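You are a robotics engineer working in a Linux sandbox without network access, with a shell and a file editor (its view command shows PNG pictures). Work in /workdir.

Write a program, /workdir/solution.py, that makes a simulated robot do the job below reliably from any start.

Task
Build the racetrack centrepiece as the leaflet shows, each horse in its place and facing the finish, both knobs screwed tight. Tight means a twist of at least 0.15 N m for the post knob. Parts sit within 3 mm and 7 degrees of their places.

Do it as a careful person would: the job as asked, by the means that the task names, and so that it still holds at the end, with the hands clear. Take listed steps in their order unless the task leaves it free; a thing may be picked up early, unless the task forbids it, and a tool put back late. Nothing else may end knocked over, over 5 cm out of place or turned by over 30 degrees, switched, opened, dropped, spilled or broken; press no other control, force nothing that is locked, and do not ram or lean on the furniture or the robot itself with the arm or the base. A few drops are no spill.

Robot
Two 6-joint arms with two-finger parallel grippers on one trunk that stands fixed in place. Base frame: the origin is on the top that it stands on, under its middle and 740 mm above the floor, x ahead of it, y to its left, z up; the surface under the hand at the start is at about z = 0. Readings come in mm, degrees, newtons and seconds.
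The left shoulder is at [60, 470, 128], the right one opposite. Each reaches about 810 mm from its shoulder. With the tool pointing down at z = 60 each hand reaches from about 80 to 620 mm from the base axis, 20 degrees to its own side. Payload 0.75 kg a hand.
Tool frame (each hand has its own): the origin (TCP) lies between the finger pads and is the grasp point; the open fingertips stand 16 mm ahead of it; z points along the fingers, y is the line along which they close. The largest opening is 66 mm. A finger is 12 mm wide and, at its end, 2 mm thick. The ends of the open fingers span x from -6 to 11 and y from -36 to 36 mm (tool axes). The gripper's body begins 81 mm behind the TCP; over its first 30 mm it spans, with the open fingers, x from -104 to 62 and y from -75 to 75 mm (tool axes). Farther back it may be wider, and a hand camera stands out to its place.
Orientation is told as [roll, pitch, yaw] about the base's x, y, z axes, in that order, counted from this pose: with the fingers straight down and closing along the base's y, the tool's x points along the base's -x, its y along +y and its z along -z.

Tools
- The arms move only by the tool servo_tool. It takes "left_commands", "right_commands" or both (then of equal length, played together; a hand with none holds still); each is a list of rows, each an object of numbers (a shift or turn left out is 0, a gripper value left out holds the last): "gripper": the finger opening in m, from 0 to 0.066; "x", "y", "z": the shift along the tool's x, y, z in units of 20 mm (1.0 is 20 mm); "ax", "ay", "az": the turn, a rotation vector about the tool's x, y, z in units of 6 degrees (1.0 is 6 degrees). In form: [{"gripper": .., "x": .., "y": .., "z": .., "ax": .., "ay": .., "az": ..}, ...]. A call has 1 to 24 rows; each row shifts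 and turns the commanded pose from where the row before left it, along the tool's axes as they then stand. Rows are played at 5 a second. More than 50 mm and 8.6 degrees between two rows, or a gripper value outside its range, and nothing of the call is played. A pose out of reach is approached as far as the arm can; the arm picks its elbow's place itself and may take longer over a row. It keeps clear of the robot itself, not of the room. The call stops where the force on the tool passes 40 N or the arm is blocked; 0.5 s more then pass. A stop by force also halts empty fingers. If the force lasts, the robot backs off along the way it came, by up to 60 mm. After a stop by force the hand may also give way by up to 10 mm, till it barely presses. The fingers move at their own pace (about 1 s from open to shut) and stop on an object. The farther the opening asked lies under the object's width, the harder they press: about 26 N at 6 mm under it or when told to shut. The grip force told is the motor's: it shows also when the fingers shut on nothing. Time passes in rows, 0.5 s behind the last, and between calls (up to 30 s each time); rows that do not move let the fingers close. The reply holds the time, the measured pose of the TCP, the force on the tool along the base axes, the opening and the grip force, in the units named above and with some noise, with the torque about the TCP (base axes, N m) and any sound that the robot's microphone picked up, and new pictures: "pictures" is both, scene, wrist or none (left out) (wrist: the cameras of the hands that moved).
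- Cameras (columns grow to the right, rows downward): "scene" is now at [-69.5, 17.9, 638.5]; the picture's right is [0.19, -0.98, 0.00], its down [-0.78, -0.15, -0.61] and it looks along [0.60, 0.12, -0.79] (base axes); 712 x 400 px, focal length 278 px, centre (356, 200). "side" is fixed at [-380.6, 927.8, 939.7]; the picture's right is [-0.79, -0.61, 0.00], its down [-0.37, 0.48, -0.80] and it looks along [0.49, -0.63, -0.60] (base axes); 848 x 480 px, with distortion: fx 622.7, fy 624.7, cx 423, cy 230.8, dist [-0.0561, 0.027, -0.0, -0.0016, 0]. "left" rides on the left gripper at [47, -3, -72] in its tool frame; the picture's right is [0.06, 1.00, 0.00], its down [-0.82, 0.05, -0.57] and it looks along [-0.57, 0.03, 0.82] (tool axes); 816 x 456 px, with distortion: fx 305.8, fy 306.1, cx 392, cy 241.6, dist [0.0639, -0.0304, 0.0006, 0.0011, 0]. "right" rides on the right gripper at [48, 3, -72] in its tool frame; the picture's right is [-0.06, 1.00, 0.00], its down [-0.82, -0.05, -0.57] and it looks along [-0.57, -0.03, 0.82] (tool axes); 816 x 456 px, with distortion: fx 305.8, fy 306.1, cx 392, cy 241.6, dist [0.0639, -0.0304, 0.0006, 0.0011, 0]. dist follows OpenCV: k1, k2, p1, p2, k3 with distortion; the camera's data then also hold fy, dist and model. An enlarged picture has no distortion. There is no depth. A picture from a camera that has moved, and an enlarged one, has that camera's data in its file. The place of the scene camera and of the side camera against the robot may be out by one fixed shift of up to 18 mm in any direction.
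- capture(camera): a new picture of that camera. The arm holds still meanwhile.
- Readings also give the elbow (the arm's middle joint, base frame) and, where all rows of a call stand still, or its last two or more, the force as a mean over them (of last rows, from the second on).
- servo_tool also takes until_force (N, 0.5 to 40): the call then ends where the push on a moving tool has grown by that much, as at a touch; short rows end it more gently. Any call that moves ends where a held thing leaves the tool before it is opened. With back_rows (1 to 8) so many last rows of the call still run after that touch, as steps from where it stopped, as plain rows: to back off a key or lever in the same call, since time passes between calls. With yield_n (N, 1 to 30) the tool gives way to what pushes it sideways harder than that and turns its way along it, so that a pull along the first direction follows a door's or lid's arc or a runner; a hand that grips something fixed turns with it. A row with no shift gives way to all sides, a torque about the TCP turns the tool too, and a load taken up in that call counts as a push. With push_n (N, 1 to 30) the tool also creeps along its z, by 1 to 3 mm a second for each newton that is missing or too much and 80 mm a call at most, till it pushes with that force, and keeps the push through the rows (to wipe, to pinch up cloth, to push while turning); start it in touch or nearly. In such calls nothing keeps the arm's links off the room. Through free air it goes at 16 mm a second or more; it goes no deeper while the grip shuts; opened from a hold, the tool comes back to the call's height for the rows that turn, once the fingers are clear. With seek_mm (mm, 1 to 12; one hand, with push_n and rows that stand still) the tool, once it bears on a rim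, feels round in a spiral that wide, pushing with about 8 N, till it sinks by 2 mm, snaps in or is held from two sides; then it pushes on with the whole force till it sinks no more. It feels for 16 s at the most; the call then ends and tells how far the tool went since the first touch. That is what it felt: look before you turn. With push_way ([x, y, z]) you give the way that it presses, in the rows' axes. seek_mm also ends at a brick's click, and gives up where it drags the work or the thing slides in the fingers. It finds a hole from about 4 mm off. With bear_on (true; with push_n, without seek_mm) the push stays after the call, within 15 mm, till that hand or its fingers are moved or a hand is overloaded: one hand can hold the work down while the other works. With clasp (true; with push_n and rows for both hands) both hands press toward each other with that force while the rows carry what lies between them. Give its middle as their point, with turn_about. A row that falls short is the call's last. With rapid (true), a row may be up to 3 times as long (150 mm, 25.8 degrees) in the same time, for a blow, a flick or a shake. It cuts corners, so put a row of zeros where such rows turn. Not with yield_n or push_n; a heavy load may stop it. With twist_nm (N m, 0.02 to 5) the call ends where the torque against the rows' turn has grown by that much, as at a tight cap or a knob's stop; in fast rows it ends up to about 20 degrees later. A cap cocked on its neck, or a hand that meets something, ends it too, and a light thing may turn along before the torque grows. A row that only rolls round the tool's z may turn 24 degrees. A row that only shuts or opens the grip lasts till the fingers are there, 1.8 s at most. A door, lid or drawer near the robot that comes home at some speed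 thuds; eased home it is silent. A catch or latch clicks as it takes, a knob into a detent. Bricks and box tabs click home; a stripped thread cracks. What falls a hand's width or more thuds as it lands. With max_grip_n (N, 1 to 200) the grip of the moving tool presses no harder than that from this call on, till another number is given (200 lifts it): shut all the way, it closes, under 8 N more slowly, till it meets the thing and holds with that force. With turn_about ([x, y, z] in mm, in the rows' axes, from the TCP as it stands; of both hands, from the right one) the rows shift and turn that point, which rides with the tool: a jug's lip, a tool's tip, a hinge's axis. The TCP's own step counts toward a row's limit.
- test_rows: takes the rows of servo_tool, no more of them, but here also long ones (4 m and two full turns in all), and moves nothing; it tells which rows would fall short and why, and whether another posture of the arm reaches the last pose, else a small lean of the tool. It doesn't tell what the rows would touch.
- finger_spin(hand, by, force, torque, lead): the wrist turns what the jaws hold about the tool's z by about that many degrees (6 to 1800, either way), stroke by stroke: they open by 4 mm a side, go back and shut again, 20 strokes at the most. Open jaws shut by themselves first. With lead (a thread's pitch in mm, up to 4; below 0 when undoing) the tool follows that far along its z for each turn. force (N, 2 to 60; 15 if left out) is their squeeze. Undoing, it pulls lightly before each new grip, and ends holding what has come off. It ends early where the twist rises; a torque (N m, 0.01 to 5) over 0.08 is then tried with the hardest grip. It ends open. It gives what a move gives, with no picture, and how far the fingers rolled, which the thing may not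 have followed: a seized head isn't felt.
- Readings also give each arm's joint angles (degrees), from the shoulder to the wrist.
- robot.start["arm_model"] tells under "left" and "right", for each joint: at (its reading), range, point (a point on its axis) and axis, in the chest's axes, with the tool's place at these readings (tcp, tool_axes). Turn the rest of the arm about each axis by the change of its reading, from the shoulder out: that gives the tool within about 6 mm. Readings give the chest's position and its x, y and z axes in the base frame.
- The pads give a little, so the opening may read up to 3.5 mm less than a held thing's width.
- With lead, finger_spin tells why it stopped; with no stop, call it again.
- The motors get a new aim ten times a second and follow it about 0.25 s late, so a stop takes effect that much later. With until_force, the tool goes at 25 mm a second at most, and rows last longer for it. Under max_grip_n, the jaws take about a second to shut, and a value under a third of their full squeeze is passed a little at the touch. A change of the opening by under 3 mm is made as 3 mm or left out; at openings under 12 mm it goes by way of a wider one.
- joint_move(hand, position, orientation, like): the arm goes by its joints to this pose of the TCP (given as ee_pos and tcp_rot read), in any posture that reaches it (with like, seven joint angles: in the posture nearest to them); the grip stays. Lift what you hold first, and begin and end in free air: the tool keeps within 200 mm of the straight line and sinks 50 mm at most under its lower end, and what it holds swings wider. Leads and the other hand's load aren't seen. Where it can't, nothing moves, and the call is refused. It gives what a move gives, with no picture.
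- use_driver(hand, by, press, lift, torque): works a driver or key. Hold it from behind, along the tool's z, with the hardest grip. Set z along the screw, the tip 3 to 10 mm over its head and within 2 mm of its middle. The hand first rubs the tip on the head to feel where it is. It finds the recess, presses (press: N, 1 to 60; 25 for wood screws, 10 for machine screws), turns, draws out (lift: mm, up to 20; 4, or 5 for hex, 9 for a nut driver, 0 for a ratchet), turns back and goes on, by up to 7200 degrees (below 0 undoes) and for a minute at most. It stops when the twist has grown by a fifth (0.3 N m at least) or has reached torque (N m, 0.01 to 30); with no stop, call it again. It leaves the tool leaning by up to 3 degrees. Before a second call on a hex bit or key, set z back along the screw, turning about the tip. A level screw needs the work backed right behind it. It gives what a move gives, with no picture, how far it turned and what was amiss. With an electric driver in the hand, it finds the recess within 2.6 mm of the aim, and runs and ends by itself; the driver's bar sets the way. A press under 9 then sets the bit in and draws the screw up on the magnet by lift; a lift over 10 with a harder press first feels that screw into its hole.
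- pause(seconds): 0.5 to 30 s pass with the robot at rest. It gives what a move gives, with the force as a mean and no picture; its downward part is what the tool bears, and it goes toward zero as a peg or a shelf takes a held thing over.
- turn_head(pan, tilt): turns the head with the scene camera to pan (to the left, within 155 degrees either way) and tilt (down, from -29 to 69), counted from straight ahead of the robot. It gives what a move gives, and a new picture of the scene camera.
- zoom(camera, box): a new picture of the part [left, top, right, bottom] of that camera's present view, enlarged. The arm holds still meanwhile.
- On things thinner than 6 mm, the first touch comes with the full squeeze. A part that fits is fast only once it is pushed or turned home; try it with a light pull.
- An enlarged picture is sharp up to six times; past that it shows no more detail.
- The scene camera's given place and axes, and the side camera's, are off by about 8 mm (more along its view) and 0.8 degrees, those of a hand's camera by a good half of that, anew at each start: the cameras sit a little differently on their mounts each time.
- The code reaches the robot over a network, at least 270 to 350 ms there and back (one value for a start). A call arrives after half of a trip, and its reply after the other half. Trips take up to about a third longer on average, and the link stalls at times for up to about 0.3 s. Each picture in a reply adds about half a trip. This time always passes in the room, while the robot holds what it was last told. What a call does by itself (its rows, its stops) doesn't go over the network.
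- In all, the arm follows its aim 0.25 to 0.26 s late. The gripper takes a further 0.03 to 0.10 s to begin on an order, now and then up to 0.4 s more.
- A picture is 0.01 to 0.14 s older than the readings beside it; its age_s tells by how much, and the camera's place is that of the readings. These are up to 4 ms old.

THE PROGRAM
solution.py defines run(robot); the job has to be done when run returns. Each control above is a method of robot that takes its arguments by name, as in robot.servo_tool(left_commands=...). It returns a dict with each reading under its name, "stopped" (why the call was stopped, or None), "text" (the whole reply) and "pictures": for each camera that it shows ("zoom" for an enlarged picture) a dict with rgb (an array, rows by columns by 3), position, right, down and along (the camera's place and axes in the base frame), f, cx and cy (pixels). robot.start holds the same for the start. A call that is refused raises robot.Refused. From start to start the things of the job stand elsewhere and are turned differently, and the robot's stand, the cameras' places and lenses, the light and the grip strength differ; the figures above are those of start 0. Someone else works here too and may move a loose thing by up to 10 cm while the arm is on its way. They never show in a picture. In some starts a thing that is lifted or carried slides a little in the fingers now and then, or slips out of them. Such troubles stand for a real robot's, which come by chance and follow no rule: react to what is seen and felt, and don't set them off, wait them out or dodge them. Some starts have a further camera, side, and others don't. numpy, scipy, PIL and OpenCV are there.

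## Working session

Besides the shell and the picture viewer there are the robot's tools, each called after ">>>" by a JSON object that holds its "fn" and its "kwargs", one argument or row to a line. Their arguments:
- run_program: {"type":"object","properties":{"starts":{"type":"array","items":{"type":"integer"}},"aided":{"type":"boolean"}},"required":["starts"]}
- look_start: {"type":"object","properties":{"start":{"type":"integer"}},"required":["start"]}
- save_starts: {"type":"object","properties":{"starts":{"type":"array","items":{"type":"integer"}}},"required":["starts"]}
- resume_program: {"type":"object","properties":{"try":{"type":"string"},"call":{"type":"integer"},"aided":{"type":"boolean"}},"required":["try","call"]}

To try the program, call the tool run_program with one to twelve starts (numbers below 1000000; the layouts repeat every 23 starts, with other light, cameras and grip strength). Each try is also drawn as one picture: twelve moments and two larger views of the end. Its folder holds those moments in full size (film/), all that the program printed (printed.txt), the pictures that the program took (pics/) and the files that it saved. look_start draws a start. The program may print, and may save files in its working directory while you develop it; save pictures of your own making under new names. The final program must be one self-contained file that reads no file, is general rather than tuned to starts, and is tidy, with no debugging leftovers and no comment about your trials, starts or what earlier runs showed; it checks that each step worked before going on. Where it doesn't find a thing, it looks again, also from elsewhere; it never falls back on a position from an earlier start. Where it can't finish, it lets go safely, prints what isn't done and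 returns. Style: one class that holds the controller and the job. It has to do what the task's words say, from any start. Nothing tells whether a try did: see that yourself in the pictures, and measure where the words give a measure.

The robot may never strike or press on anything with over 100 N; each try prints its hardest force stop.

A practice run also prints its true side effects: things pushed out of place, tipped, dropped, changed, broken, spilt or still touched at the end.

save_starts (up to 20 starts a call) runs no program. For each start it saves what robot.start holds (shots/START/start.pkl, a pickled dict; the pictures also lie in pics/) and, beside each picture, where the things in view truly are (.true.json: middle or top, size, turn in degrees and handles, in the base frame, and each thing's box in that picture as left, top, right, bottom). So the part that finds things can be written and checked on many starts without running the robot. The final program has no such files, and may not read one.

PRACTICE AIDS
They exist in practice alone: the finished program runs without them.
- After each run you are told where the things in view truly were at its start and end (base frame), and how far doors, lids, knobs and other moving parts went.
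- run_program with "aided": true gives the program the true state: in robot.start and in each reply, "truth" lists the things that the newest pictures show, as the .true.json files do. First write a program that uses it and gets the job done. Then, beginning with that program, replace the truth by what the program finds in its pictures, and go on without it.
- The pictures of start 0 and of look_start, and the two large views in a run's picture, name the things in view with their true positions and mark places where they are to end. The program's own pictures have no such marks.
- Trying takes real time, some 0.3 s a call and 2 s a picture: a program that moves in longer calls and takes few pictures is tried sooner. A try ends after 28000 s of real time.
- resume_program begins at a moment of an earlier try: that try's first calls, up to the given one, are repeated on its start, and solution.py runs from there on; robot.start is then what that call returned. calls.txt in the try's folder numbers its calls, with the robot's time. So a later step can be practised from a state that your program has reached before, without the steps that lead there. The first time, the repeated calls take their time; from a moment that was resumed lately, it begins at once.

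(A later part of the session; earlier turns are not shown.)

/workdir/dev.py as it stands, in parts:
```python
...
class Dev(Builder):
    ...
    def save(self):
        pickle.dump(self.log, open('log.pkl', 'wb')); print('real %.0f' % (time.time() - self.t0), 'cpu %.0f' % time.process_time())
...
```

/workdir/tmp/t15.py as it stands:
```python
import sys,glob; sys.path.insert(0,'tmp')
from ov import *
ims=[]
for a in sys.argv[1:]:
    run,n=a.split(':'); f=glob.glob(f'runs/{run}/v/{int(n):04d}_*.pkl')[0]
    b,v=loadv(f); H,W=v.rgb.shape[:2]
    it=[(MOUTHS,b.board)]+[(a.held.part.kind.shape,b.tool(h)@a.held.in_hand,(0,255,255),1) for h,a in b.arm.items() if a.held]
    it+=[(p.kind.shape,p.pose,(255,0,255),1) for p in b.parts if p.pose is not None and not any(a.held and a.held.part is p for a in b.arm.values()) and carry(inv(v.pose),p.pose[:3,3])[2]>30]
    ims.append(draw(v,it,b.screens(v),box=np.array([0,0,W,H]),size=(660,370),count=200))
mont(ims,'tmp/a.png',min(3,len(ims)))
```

View /workdir/tmp/a.png

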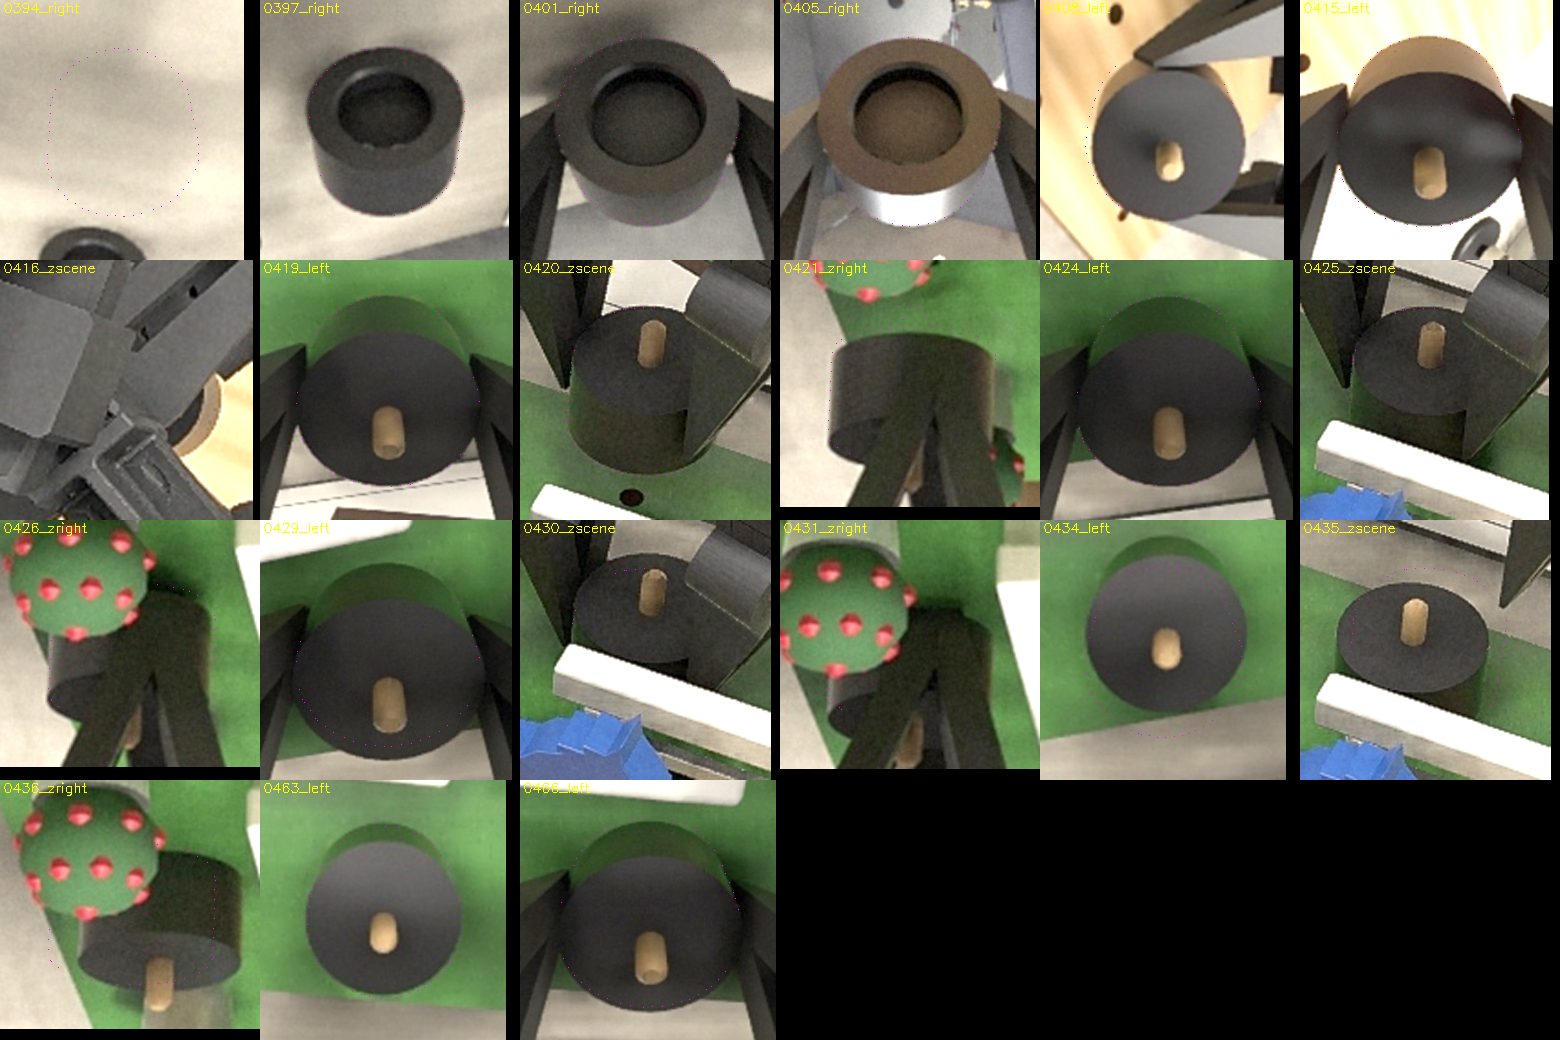

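```bash
cd /workdir && cat src/03_vision.py; python3 tmp/t15.py 031_start100:373 031_start100:392 031_start100:393 031_start100:517
```

```text
# ---------------------------------------------------------------- laying shapes over pictures

# Hue (middle, spread), saturation (least, most) and value (least, most).
PAINTS = {
    "red": ((0, 18), (0.35, 2), (0.08, 2)), "blue": ((222, 24), (0.3, 2), (0.1, 2)),
    "purple": ((285, 36), (0.24, 2), (0.08, 2)), "yellow": ((46, 11), (0.62, 2), (0.25, 2)),
    "leaves": ((105, 50), (0.25, 2), (0.06, 0.62)), "black": ((0, 200), (-1, 0.5), (-1, 0.41)),
    "white": ((0, 200), (-1, 0.36), (0.3, 2)), "gold": ((40, 14), (0.45, 2), (0.08, 2)),
    "grass": ((110, 35), (0.3, 2), (0.15, 2)), "wood": ((30, 14), (0.32, 0.75), (0.2, 2)),
    "tray": ((0, 200), (0.29, 2), (0.1, 2)), "dark": ((0, 200), (-1, 2), (-1, 0.3)), "glossy": ((0, 200), (-1, 2), (-1, 2)),
    "roses": ((65, 85), (0.25, 2), (0.06, 0.7)), "stone": ((0, 200), (-1, 0.48), (0.12, 2)),
    "bore": ((0, 200), (-1, 2), (-1, 0.5))}
SCATTER = np.r_[np.zeros((1, 6)), np.random.default_rng(0).normal(size=(239, 6))]


def enters(shape, pose, origin, targets, margin=0.0):
    """Where each ray from the origin first meets a shape, as a share of the way to its target; inf for a miss."""
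    planes = shape.planes @ inv(pose)
    height = planes[:, :3] @ origin + planes[:, 3] - margin
    slope = (targets - origin) @ planes[:, :3].T
    with np.errstate(divide="ignore", invalid="ignore"):
        share = -height / slope
    first = np.maximum.reduceat(np.where(slope < 0, share, 0), shape.starts, 1)
    last = np.minimum.reduceat(np.where(slope >= 0, share, np.inf), shape.starts, 1)
    return np.where((first > 0) & (first < last), first, np.inf).min(1)


def in_sight(origin, points, screens):
    """Which points none of the (shape, pose, margin) screens hides."""
    free = np.ones(len(points), bool)
    if len(points):
        rays = unit(points - origin)
        for shape, pose, margin in screens:
            centre = carry(pose, shape.middle) - origin
            near = free & (norm(centre - rays * np.maximum(rays @ centre, 0)[:, None], axis=1) < shape.radius + margin)
            if near.any():
                free[near] = enters(shape, pose, origin, points[near], margin) > 1
    return free


def outline(shape, pose, view, screens=(), count=320):
    """Points on what the view shows of a shape's outline, with their outward directions."""
    camera = view.pose[:3, 3]
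    facing = shape.sides @ np.r_[carry(inv(pose), camera), 1] > 0
    sharp = shape.sharp & (norm(pose[:3, 3] - camera) < 120)
    rim = np.flatnonzero(facing.any(1) & (sharp | ~facing.all(1)))
    ends = carry(pose, shape.edges[rim])
    along = ends[:, 1] - ends[:, 0]
    lengths = norm(np.cross(along, unit(ends[:, 0] - camera)), axis=1)
    reach, spacing = np.cumsum(lengths), max(lengths.sum() / count, 0.8)
    marks = np.arange(spacing / 2, reach.max(initial=0), spacing)
    edge = np.searchsorted(reach, marks)
    points = ends[edge, 1] - along[edge] * ((reach[edge] - marks) / lengths[edge])[:, None]
    outward = unit(np.cross(along[edge], points - camera))
    outward *= np.sign(np.sum(outward * (shape.sides[rim[edge], :, :3].sum(1) @ pose[:3, :3].T), 1))[:, None]
    keep = enters(shape, pose, camera, points + 0.4 * outward) >= np.where(
        sharp[rim[edge]], 1 - 1.2 / norm(points - camera, axis=1), np.inf)
    whole = max(keep.sum(), 1)
    keep &= in_picture(view, project(view, points), 4) & (unit(points - camera) @ view.pose[:3, 2] > 0.55)
    keep[keep] = in_sight(camera, points[keep], screens)
    return Record(points=points[keep], outward=outward[keep], along=unit(along[edge][keep]),
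                  paints=shape.paints[rim[edge]][keep], share=keep.sum() / whole)


def paint_match(rgb, paint):
    """From 0 to 1, how well colours agree with a paint."""
    hue, saturation, value = np.moveaxis(cv2.cvtColor(rgb.astype(np.float32) / 255, cv2.COLOR_RGB2HSV), -1, 0)
    (middle, spread), *ranges = PAINTS[paint]
    match = np.clip((spread - np.abs((hue - middle + 180) % 360 - 180)) / 8 + 0.5, 0, 1)
    for level, (low, high) in zip((saturation, value), ranges):
        match *= np.clip(np.minimum(level - low, high - level) / 0.1 + 0.5, 0, 1)
    return match


def edge_lines(view, shape, pose, screens, reach, count, grain):
    """Looks across a shape's outline in a view; gives the edges met, in mm outwards, and how much each counts."""
    rim = outline(shape, pose, view, screens, count)
    if len(rim.points) < 6:
        return None
    pixels = project(view, rim.points)
    along = unit(project(view, rim.points + 0.1 * rim.along) - pixels)
    across = along[:, ::-1] * (1, -1)
    scale = np.sum((project(view, rim.points + 0.1 * rim.outward) - pixels) * across, 1) / 0.1
    across, scale = across * np.sign(scale)[:, None], np.maximum(np.abs(scale), 0.05)
    half = int(min(reach * np.median(scale), 45)) + 6
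    steps = np.arange(-half, half + 1.0)
    spots = pixels[:, None] + steps[:, None] * across[:, None]
    colours = sum(sample(view.rgb, spots + side * along[:, None]).astype(np.float32) for side in (-1.2, 0, 1.2)) / 3
    colours = (colours[:, :-2] + 2 * colours[:, 1:-1] + colours[:, 2:]) / 4
    jump = norm(colours[:, 2:] - colours[:, :-2], axis=2)
    before, here, after = jump[:, 1:-3], jump[:, 2:-2], jump[:, 3:-1]
    inner, outer = colours[:, :-6], colours[:, 6:]
    contrast = here / ((inner + outer).mean(2) / 2 + 30)
    weight = ((here > before) & (here >= after)) * contrast ** 2 / (contrast ** 2 + 0.07 ** 2)
    weight *= in_picture(view, spots[:, 4:-4], 2)
    for paint in set(rim.paints):
        weight[rim.paints == paint] *= 0.45 + 0.55 * paint_match(inner[rim.paints == paint], paint)
    place = (steps[4:-4] + 0.5 * (before - after) / np.minimum(before - 2 * here + after, -1e-6)) / scale[:, None]
    best = np.argsort(-weight, 1)[:, :6]
    rim.place, rim.weight = np.take_along_axis(place, best, 1), np.take_along_axis(weight, best, 1)
    rim.grain = np.maximum(grain, 0.8 / scale)
    return rim


def settle(slopes, place, weight, grain, prior, reach):
    """The step, in units of its doubt, that brings the outline onto the most edges.

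    Points that alone tell about some way to move, such as the ends of a bar, get a louder voice."""
    count, size = slopes.shape
    firmness, ways = np.linalg.eigh(slopes.T @ slopes + np.eye(size))
    voice = np.sum((slopes @ ways) ** 2 / firmness, 1)
    voice = 0.5 / count + 0.5 * voice / voice.sum()

    def support(steps, blur):
        gap = place - (steps @ slopes.T)[..., None]
        return weight * np.exp(-0.5 * gap ** 2 / (grain[:, None] ** 2 + blur ** 2))

    def worth(steps, blur):
        return support(steps, blur).max(-1) @ voice - 0.008 * np.sum((steps + prior) ** 2, -1)

    def descend(steps, blurs):
        for blur in blurs:
            shares = support(steps, blur)
            shares /= shares.sum(-1, keepdims=True) + 0.15
            trust = 0.15 / (grain ** 2 + blur ** 2)
            stiffness = np.einsum("kn,ni,nj->kij", shares.sum(-1) * trust, slopes, slopes) + np.eye(size)
            pull = ((shares * place).sum(-1) * trust) @ slopes - prior
            steps = np.linalg.solve(stiffness, pull[..., None])[..., 0]
        best = worth(steps, 0).argmax()
        return steps[best], inv(stiffness[best])

    trials = SCATTER[:int(np.clip(reach * 30, 8, len(SCATTER))), :size]
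    trials = trials * min(1, reach / 2.5 / np.sqrt(np.mean(np.sum(slopes ** 2, 1))))
    step, spread = descend(trials[np.argsort(-worth(trials, reach / 7))[:4]], np.geomspace(reach / 5, 0.1, 7))
    if reach > 3:
        scans = step + ways.T[:, None] * np.linspace(-3, 3, 25)[:, None]
        peaks = scans[np.arange(size), worth(scans, reach / 20).argmax(1)]
        step, spread = descend(np.r_[[step], peaks], (0.7, 0.4, 0.2, 0.1))
    return step, support(step, 0.3).max(-1), voice, spread


def fit_together(members, looks, doubt, pivot, passes=3, count=260, least_grain=0.4):
    """The motion that brings (shape, pose) members onto their outlines in (view, screens) looks.

    doubt holds six spreads, in mm and degrees, along and about the axes of the pivot frame."""
    doubt = np.asarray(doubt, float)
    free = doubt > 0
    radius = max(shape.radius for shape, _ in members)
    reach = 2.5 * np.hypot(doubt[:3].max(), np.radians(doubt[3:].max()) * radius * 0.8)
    total, found = np.zeros(6), Record(move=np.eye(4), score=0.0, share=0.0, spread=doubt, scores=[])
    for _ in range(passes):
        rims = [edge_lines(view, shape, found.move @ pose, [screen for screen in screens if screen[1] is not pose],
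                           reach, count, least_grain) for view, screens in looks for shape, pose in members]
        seen = [rim for rim in rims if rim is not None]
        if not seen:
            return Record(move=np.eye(4), score=0.0, share=0.0, spread=doubt, scores=[])
        points, outward, place, weight, grain = (np.concatenate([getattr(rim, name) for rim in seen])
                                                 for name in ("points", "outward", "place", "weight", "grain"))
        points, outward = carry(inv(pivot), points) - total[:3], outward @ pivot[:3, :3]
        slopes = (np.c_[outward, np.radians(np.cross(points, outward))] * doubt)[:, free]
        step, support, voice, spread = settle(slopes, place, weight, grain, total[free] / doubt[free], reach)
        total[free] += step * doubt[free]
        found.move, found.score = pivot @ motion(total) @ inv(pivot), support @ voice
        found.share, found.spread = max(rim.share for rim in seen), np.zeros(6)
        found.spread[free] = np.sqrt(np.diag(spread)) * doubt[free]
        found.scores = [(len(part), round(float(part.mean()), 2)) for part in np.split(support, np.cumsum([len(rim.points) for rim in seen])[:-1])]
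        reach = max(reach / 2.5, 1.5)
    return found


def fit_shape(shape, pose, looks, doubt, pivot=None, **options):
    pivot = shift(*carry(pose, shape.middle)) if pivot is None else pivot
    found = fit_together([(shape, pose)], looks, doubt, pivot, **options)
    found.pose = found.move @ pose
    return found


def stamp(image, view, corners, value):
    """Paints a convex solid's place in a view."""
    if carry(inv(view.pose), corners)[:, 2].min() > 5:
        cv2.fillConvexPoly(image, cv2.convexHull(project(view, corners).clip(-9999, 9999).astype(np.int32)), value)


def paint_map(view, paint, known, grounds=None):
    """Where a view shows a paint outside the known (shape, pose) pairs and, given grounds, unlike what lies round it."""
    rgb = cv2.GaussianBlur(view.rgb, (0, 0), 0.8)
    found = paint_match(rgb, paint) * view.mask
    if grounds is not None:
        shrink = min(view.pose[2, 3] / view.focal[0] / 5, 1)
        ground = cv2.medianBlur(cv2.resize(rgb, None, fx=shrink, fy=shrink, interpolation=cv2.INTER_AREA), 21)
        ground = cv2.resize(ground, rgb.shape[1::-1]).astype(np.float32)
        labels = np.zeros(rgb.shape[:2], np.uint8)
        for label, corners in enumerate(grounds, 1):
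            stamp(labels, view, corners, label)
        for label in np.unique(labels[labels > 0]):
            ground[labels == label] = np.median(rgb[labels == label], 0)
        unlike = norm(rgb - ground, axis=2) / (ground.mean(2) + 30)
        found *= np.clip(unlike / np.where(labels > 0, 0.3, 0.12) - 0.7, 0, 1)
    for shape, pose in known:
        for solid in shape.solids:
            stamp(found, view, carry(pose, solid), 0)
    return found


def changed_since(view, earlier):
    """The view, masked to where it differs from an earlier one of the same camera."""
    new, old = (cv2.GaussianBlur(rgb.astype(np.float32), (0, 0), 1.5) + 1 for rgb in (view.rgb, earlier.rgb))
    old *= np.median((new / old)[::8, ::8], (0, 1))
    return Record(**{**vars(view), "mask": np.clip(norm(new - old, axis=2) / (old.mean(2) + 30) / 0.12 - 1, 0, 1)})


def right_way_up(pose, looks):
    """The banner's pose, turned over if its lettering reads upside down in the (view, screens) looks."""
    x = np.arange(-46, 46.1, 0.5)
    letters = np.stack(np.broadcast_arrays(x, -9, np.arange(7, 20, 2)[:, None]), -1)
    vote = 0.0
    for (view, screens), face in product(looks, pose @ KINDS["banner"].symmetry):
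        points = carry(face, letters)
        seen = in_picture(view, project(view, points[3])) & in_sight(view.pose[:3, 3], points[3], screens)
        if unit(face[:3, 3] - view.pose[:3, 3]) @ face[:3, 1] > 0.2 and seen.mean() > 0.5:
            ink = sample(view.rgb, project(view, points))[:, seen, 1].mean(0)
            for way in (1, -1):
                strokes = np.abs(x[seen, None] - way * STEMS - np.arange(-3, 3.1, 0.5)[:, None, None]).min(2) < 1.9
                vote += way * np.corrcoef(ink, strokes)[0, 1:].max()
    return pose @ frame(turn(0, 180), (0, 0, 26)) if vote < -0.15 else pose


def resting(kind, rest, place, floor):
    """The pose of a part that is turned by rest and lies on a floor with its middle over a place."""
    height = floor - (kind.shape.corners @ rest.T)[:, 2].min()
    return frame(rest, np.r_[np.asarray(place)[:2] - (rest @ kind.shape.middle)[:2], height])


def placings(kind, view, found, seed, floor):
    """Poses near a point in which a part would cover the most of a paint map, each with a handicap for rare rests."""
    span = max(kind.shape.radius / 3, 6)
    shifts = np.stack(np.meshgrid(*[np.linspace(-span, span, min(int(span / 2.5), 8) * 2 + 1)] * 2, 0), -1).reshape(-1, 3)
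    trials = []
    for order, rest in enumerate(kind.rests):
        plugged = floor > 0 and rest[2, 2] > 0.99
        pose = resting(kind, rest, (0, 0), floor - kind.foot * plugged)
        centre = carry(pose, kind.centre)
        place = onto_level(view, project(view, seed), centre[2])[0] * (1, 1, 0)
        sweep = 360 / len(kind.symmetry) if abs(rest[2, 2]) > 0.99 else 360
        poses = frame(turn(2, np.arange(0, sweep, min(400 / kind.shape.radius, 24))), place) @ shift(*-centre[:2]) @ pose
        cover = sample(found, project(view, carry(poses, kind.core)[:, None] + shifts[:, None])).mean(2)
        cover -= 0.001 * norm(shifts, axis=1)
        for k in np.argsort(-cover.max(1))[:15 if kind.round else 4]:
            trials.append((cover[k].max(), shift(*shifts[cover[k].argmax()]) @ poses[k], 0.1 * (order > 0)))
    most = max(trial[0] for trial in trials)
    return [trial[1:] for trial in trials if trial[0] > max(0.3, 0.75 * most)]


def tumblings(kind, maps, point, count=600):
    """Poses of any attitude near a point in which a part covers the most of several (view, paint map) pairs."""
    chance = np.random.default_rng(0)

    def cover(poses):
        return sum(sample(found, project(view, carry(poses, kind.core[:60] - kind.centre))).mean(1) for view, found in maps)

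    poses = frame(Rotation.random(count, 0).as_matrix(), chance.normal(point, 8, (count, 3)))
    covers = cover(poses)
    for size in np.geomspace(10, 1, 50):
        trials = poses @ motion(chance.normal(0, np.repeat([size, np.degrees(size / kind.shape.radius)], 3), (count, 6)))
        gains = cover(trials) - covers
        poses[gains > 0], covers = trials[gains > 0], covers + np.maximum(gains, 0)
    return poses[np.argsort(-covers)[:80]] @ shift(*-kind.centre)
Traceback (most recent call last):
  File "/workdir/tmp/t15.py", line 5, in <module>
    run,n=a.split(':'); f=glob.glob(f'runs/{run}/v/{int(n):04d}_*.pkl')[0]
                          ~~~~~~~~~~~~~~~~~~~~~~~~~~~~~~~~~~~~~~~~~~~~~^^^
IndexError: list index out of range
```

View /workdir/tmp/a.png

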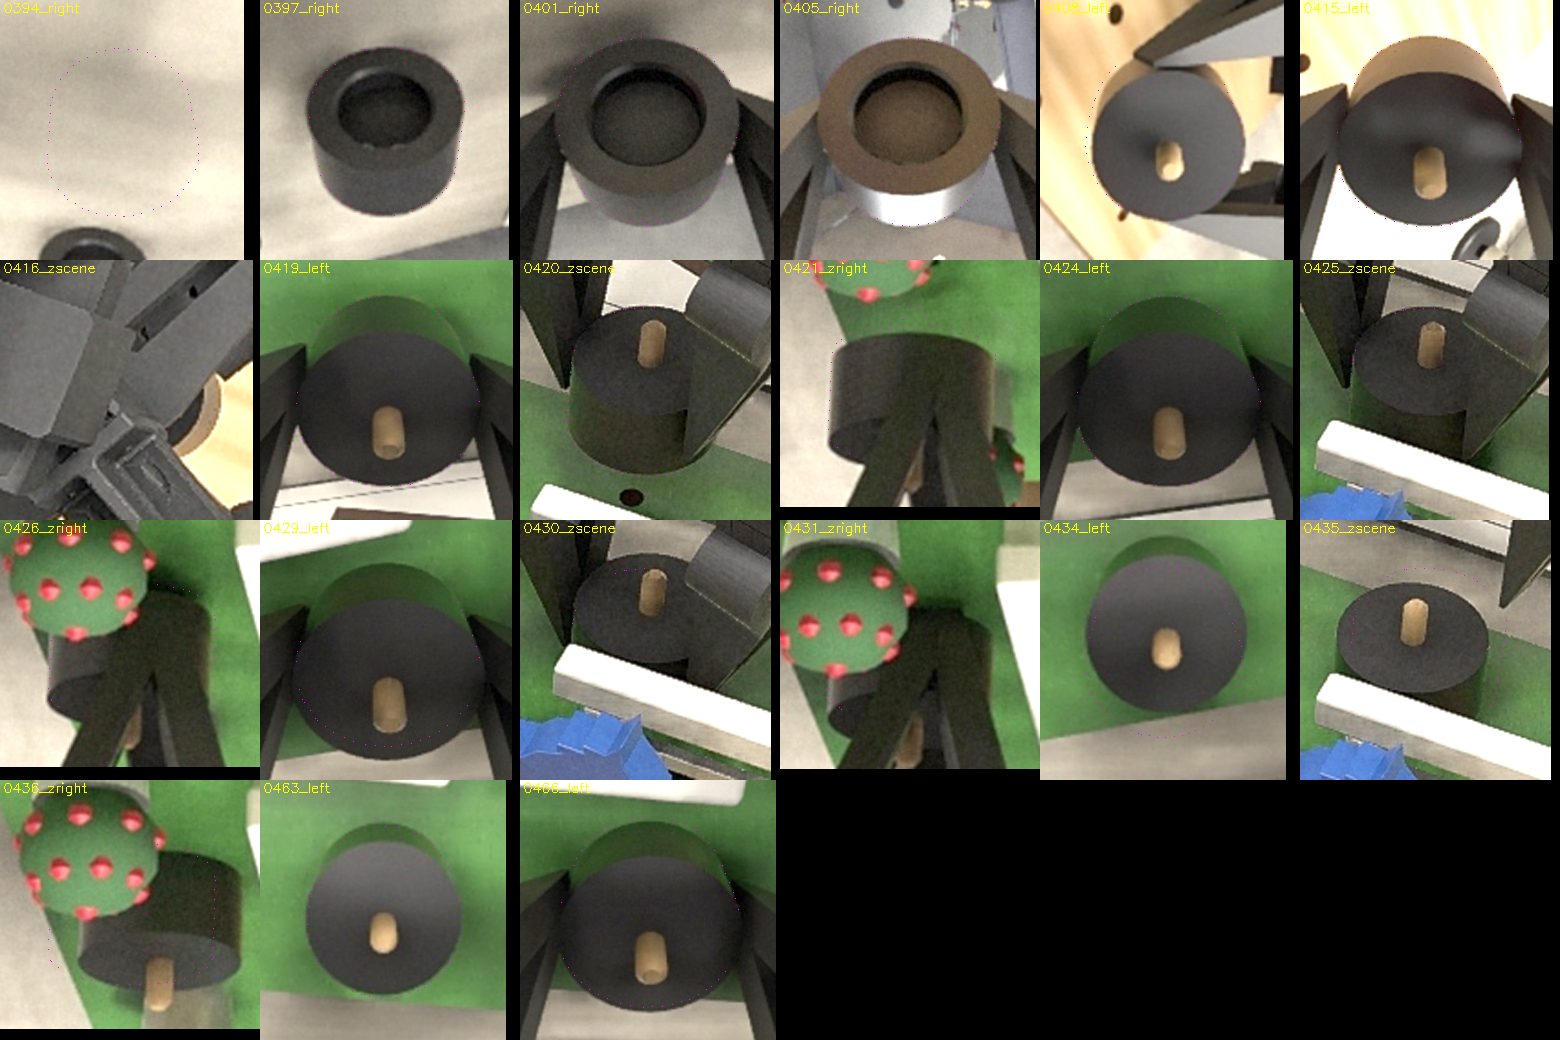

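```bash
cd /workdir; ls runs/031_start100/v | grep -E "^0(37|38|39|51)" | tr '\n' ' '; python3 tmp/t15.py 031_start100:393 031_start100:517 && python3 -c "
from PIL import Image
im=Image.open('tmp/a.png'); print(im.size); im.thumbnail((1300,700)); im.save('tmp/a.png')"
```

```text
0370_zleft.pkl 0373_right.pkl 0376_zscene.pkl 0377_zscene.pkl 0378_zleft.pkl 0379_zright.pkl 0380_zscene.pkl 0390_pano.pkl 0393_right.pkl 0396_zscene.pkl 0397_zscene.pkl 0398_zleft.pkl 0399_zright.pkl 0510_pano.pkl 0513_right.pkl 0517_right.pkl (1320, 369)
```

View /workdir/tmp/a.png

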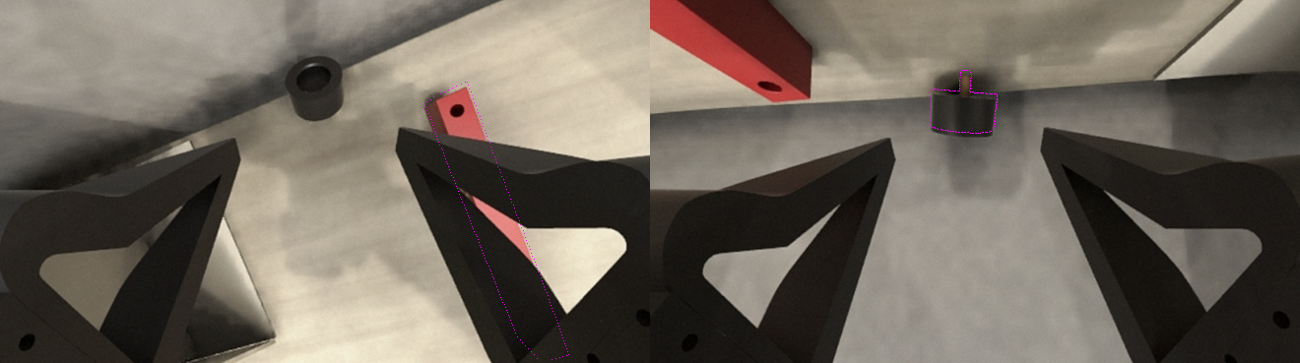

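```bash
cd /workdir && grep -n '"stopped"\]\|until_force\|twist_nm' src/*.py; cat src/65_screw.py; cat tmp/ov.py | head -60; cat tmp/t77.py
```

```text
src/10_core.py:203:            if short or reply["stopped"]:
src/30_plan.py:119:        if self.swing(hand, *path, grip=opening)["stopped"]:

    # ------------------------------------------------------------ screwing a knob down

    def free_angles(self, hand, part, axis, grasp, angles, opening=KNOB_OPENING):
        """At which angles, counted clockwise round a part's axis, a hand can stand in a grasp."""
        joints = self.inverse(hand, axis @ frame(turn(2, -angles)) @ grasp)
        free = np.isfinite(self.strain(hand, joints))
        if free.any():
            world = self.world(hand, [part], other_parked=True)
            free[free] = np.all(self.clearances(hand, world, joints[free], opening) > LEAST_ROOM, 1)
        return free

    def plan_stroke(self, part, knob):
        """The hand, grasp and angles that give a knob a long turn with little lean, or None."""
        angles, strokes = np.arange(0, 720, 6.0), []
        for hand, lean in product(HANDS, (0, 5, -5, 10, -10, 16, -16, 23, -23)):
            grasp = frame(turn(1, lean) @ TOOL_DOWN, (0, 0, 16)) @ shift(z=4 - FINGERTIPS)
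            free = np.all([self.free_angles(hand, part, shift(z=rise) @ knob, grasp @ shift(z=-back), angles)
                           for rise, back in ((-THREAD, 0), (2, 0), (0, 28))], 0)
            for first, after in np.flatnonzero(np.diff(np.r_[False, free, False])).reshape(-1, 2):
                start, end = angles[first], angles[after - 1]
                strokes.append(Record(hand=hand, grasp=grasp, start=start, end=end, worth=end - start - 4 * abs(lean)))
        return max((stroke for stroke in strokes if stroke.end > stroke.start + 20), key=lambda s: s.worth, default=None)

    def orbit(self, hand, knob, grasp, start, end):
        """Carries the tool round a knob's axis from one angle to another."""
        if not grasp[:2, 2:].any():
            return self.roll(hand, end - start)
        angles = np.linspace(start, end, int(abs(end - start) / 8) + 2)[1:]
        return self.follow(hand, self.inverse(hand, knob @ frame(turn(2, -angles)) @ grasp), rest=1)

    def catch_thread(self, hand):
        """Gives a knob that has been set on its stud a first turn under a light push."""
        held = self.arm[hand].held
        knob = shift(*(self.tool(hand) @ held.in_hand)[:3, 3])
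        grasp, angles = inv(knob) @ self.tool(hand), np.arange(6, 250, 6.0)
        free = np.minimum.accumulate(self.free_angles(hand, held.part, knob, grasp @ shift(z=-28), angles))
        if free.any():
            self.orbit(hand, shift(z=-1.2) @ knob, grasp, 0, angles[free][-1])
        print("  catch", 6 * free.sum(), (inv(knob) @ self.tool(hand) @ held.in_hand)[:3, 3], self.reading[hand + "_force"])  #D

    def wind(self, stroke, knob, twists):
        """Turns a gripped knob until it is tight or the stroke ends, and notes the twists felt; gives the last angle."""
        hand, angle = stroke.hand, stroke.start
        while angle < stroke.end and not self.is_tight(twists):
            step = min(20 if twists[-1] < SEATING else 3, stroke.end - angle)
            self.orbit(hand, knob, stroke.grasp, angle, angle + step)
            twists.append(-self.tool(hand)[:3, 2] @ self.reading[hand + "_torque"])
            angle += step
        print("  wind %.0f" % (angle - stroke.start), np.array(twists[-8:]), (inv(knob) @ self.tool(hand))[:3, 3], self.opening(hand))  #D
        return angle

    @staticmethod
    def is_tight(twists):
        return min(twists[-2:]) > WELL_TIGHT or min(twists[-5:]) > TIGHT

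    def tighten(self, part, place):
        """Screws a knob down its stud, stroke by stroke, until the wrist feels it tight."""
        seat = self.pose_of(place)[2, 3]
        stroke = self.plan_stroke(part, shift(*part.pose[:3, 3]))
        if stroke is None:
            raise Trouble("no hand can turn the knob")
        hand, grasp = stroke.hand, frame(turn(2, -stroke.start)) @ stroke.grasp
        print(f"[{self.ncall}] TIGHTEN", hand, angle_between(grasp[:3, 2], (0, 0, -1)).round(), stroke.start, stroke.end, "t", self.reading["t"])  #D
        self.park(OTHER[hand])
        self.travel(hand, self.inverse(hand, shift(*part.pose[:3, 3]) @ grasp @ shift(z=-28)), KNOB_OPENING)
        twists, seen, turned = [0.0], [], 0
        while turned < 1.5 * 360 * THREAD / PITCH and not part.tight:
            view = self.wrist_view(hand)
            fit = fit_shape(part.kind.shape, part.pose, [(view, self.screens(view, [part]))], (2.5, 2.5, 0.4, 0, 0, 0), passes=4)
            print("  knob %.2f" % fit.score, (fit.pose - part.pose)[:3, 3])  #D
            if fit.score < 0.4:
                self.back_off(hand, 28)
                raise Trouble("the knob is not on its stud", lost=part)
            seen.append(fit.pose[:2, 3])
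            knob = shift(*(seen[0] + seen[-1]) / 2, part.pose[2, 3])
            if not turned:
                self.glide(hand, knob @ grasp, speed=8)
            self.nudge(hand, knob @ grasp)
            self.settle_on(hand, knob @ grasp, [(0, 0, 12)], 0.9, 2)
            self.grip(hand, 0)
            angle = self.wind(stroke, knob, twists)
            self.grip(hand, KNOB_OPENING)
            turned += angle - stroke.start
            part.pose[2, 3] = max(part.pose[2, 3] - (angle - stroke.start) / 360 * PITCH, seat)
            part.tight = self.is_tight(twists)
            if not part.tight:
                self.orbit(hand, knob, stroke.grasp, angle, stroke.start)
        print("  turned", turned, part.tight)  #D
        self.back_off(hand, 28, rest=1)
        self.check_seat(hand, part, place, self.pose_of(place), 2.5)
import sys; sys.path.insert(0,'tmp'); sys.path.insert(0,'.')
from sv import *
def draw(view,items,screens=(),box=None,scale=1,gain=1,pad=14,count=320,size=None):
    """items: (shape,pose[,colour]); crop round the first item unless box given"""
    if box is None:
        px=project(view,carry(items[0][1],items[0][0].corners)); lo=px.min(0)-pad; hi=px.max(0)+pad
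        H,W=view.rgb.shape[:2]; box=np.r_[np.clip(lo,0,(W-8,H-8)),np.clip(hi,8,(W,H))].astype(int)
    if size: scale=min(size[0]/(box[2]-box[0]),size[1]/(box[3]-box[1]))
    im=view.rgb[box[1]:box[3],box[0]:box[2],::-1]
    if gain!=1: im=(255*np.clip(im/255*gain,0,1)**0.8).astype(np.uint8)
    im=cv2.resize(im,None,fx=scale,fy=scale,interpolation=cv2.INTER_CUBIC)
    for it in items:
        o=outline(it[0],it[1],view,screens if len(it)<4 else (),count)
        for p in (project(view,o.points)-box[:2]+.5)*scale-.5: cv2.circle(im,(int(round(p[0])),int(round(p[1]))),0 if scale<2.5 else 1,it[2] if len(it)>2 else (255,255,0),-1)
    return im
NAMES={'track fence':'fence','finish post':'post','finish banner':'banner','rose bush':'bush','podium':'podium','gold trophy':'trophy','post knob':'knob'}
def kname(t): return NAMES.get(t['name'],t['name'].replace('race',''))
def tpose(t):
    k=KINDS[kname(t)]
    return frame(turn(2,t['yaw'])@turn(1,t['tilt']),t['centre'])@shift(*-k.shape.middle)
class FakeRobot:
    def __init__(s,n): s.start=pickle.load(open(f'shots/{n}/start.pkl','rb'))
def offline(s):
    b=Builder(FakeRobot(s%23)); st=pickle.load(open(f'runs/007_start{s}/state_cal.pkl','rb')); b.__dict__.update(st)
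    log=pickle.load(open(f'runs/007_start{s}/log.pkl','rb'))
    for c,kw,r in log: b.reading.update(r)
    b.parts=Builder(FakeRobot(0)).parts; b.trays=[]; b.bench=b.board.copy(); b.leaflet=b.board@shift(-160,175,-18)
    d=pickle.load(open(f'runs/007_start{s}/v_survey.pkl','rb')); over=d['view']
    H,W=over.rgb.shape[:2]; xs=np.round(np.linspace(0,W,4)).astype(int); ys=np.round(np.linspace(0,H,4)).astype(int)
    for k,t in enumerate(d['tiles']):
        j,i=divmod(k,3); g=over.rgb[ys[j]:ys[j+1],xs[i]:xs[i+1]].mean((0,1))/t.rgb.mean((0,1)); t.rgb=(t.rgb*g).clip(0,255).astype(np.uint8)
    v=stitch(over,d['tiles']); v.mask=1.0
    return b,v
def loadv(f,s=0):
    v,st=pickle.load(open(f,'rb')); v.rgb=np.ascontiguousarray(cv2.imdecode(v.rgb,1)[:,:,::-1])
    v.mask=1.0; b=Builder(FakeRobot(0)); b.__dict__.update(st)
    for p in b.parts: p.kind=KINDS[p.name]
    for a in b.arm.values():
        if a.held: a.held.part=b.parts[a.held.part]
    return b,v
def moves(run):
    """(call no, hand, control, kw, aim, motors, reading) for each move"""
    b=Builder(FakeRobot(0)); out=[]
    for n,(c,kw,r) in enumerate(pickle.load(open(f'{run}/log.pkl','rb')),1):
        b.reading.update(r)
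        for h in HANDS:
            if c in('servo_tool','joint_move') and (h+'_commands' in kw or kw.get('hand')==h): out.append((n,h,c,kw,r['aim'][h],b.read_joints(h),r))
    return out
import sys,glob; sys.path.insert(0,'tmp')
from ov import *
def tr(run,name,lo,hi,near=None):
    last=None
    for n,(c,kw,r) in enumerate(pickle.load(open(f'runs/{run}/log.pkl','rb')),1):
        if lo<=n<=hi and r.get('truth'):
            T=[(t['centre'],t['yaw'],t['tilt']) for t in r['truth'] if kname(t)==name and (near is None or norm(np.array(t['centre'][:2])-near)<90)]
            if T and T!=last: print(run,n,T); last=T
if __name__=='__main__':
    tr('030_start54','fence',30,530,(150,340)); tr('030_start69','bush',400,540,(177,-294)); tr('030_start53','bush',560,700,(484,-141))
    ims=[]
    for r,lo,name in (('030_start54',495,'fence'),('030_start53',590,'bush'),('030_start53',626,'bush')):
        F=[f for f in sorted(glob.glob(f'runs/{r}/v/*.pkl')) if int(f.split('/')[-1][:4])>lo][0]
        b,v=loadv(F); ims.append(draw(v,[(p.kind.shape,p.pose) for p in b.parts if p.name==name and p.pose is not None]+[(LEAFLET,b.leaflet,(0,0,255)),(BOARD,b.board,(0,0,255))],box=np.array([150,0,650,330]),scale=0.9))
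    mont(ims,'tmp/a.png',3)
```

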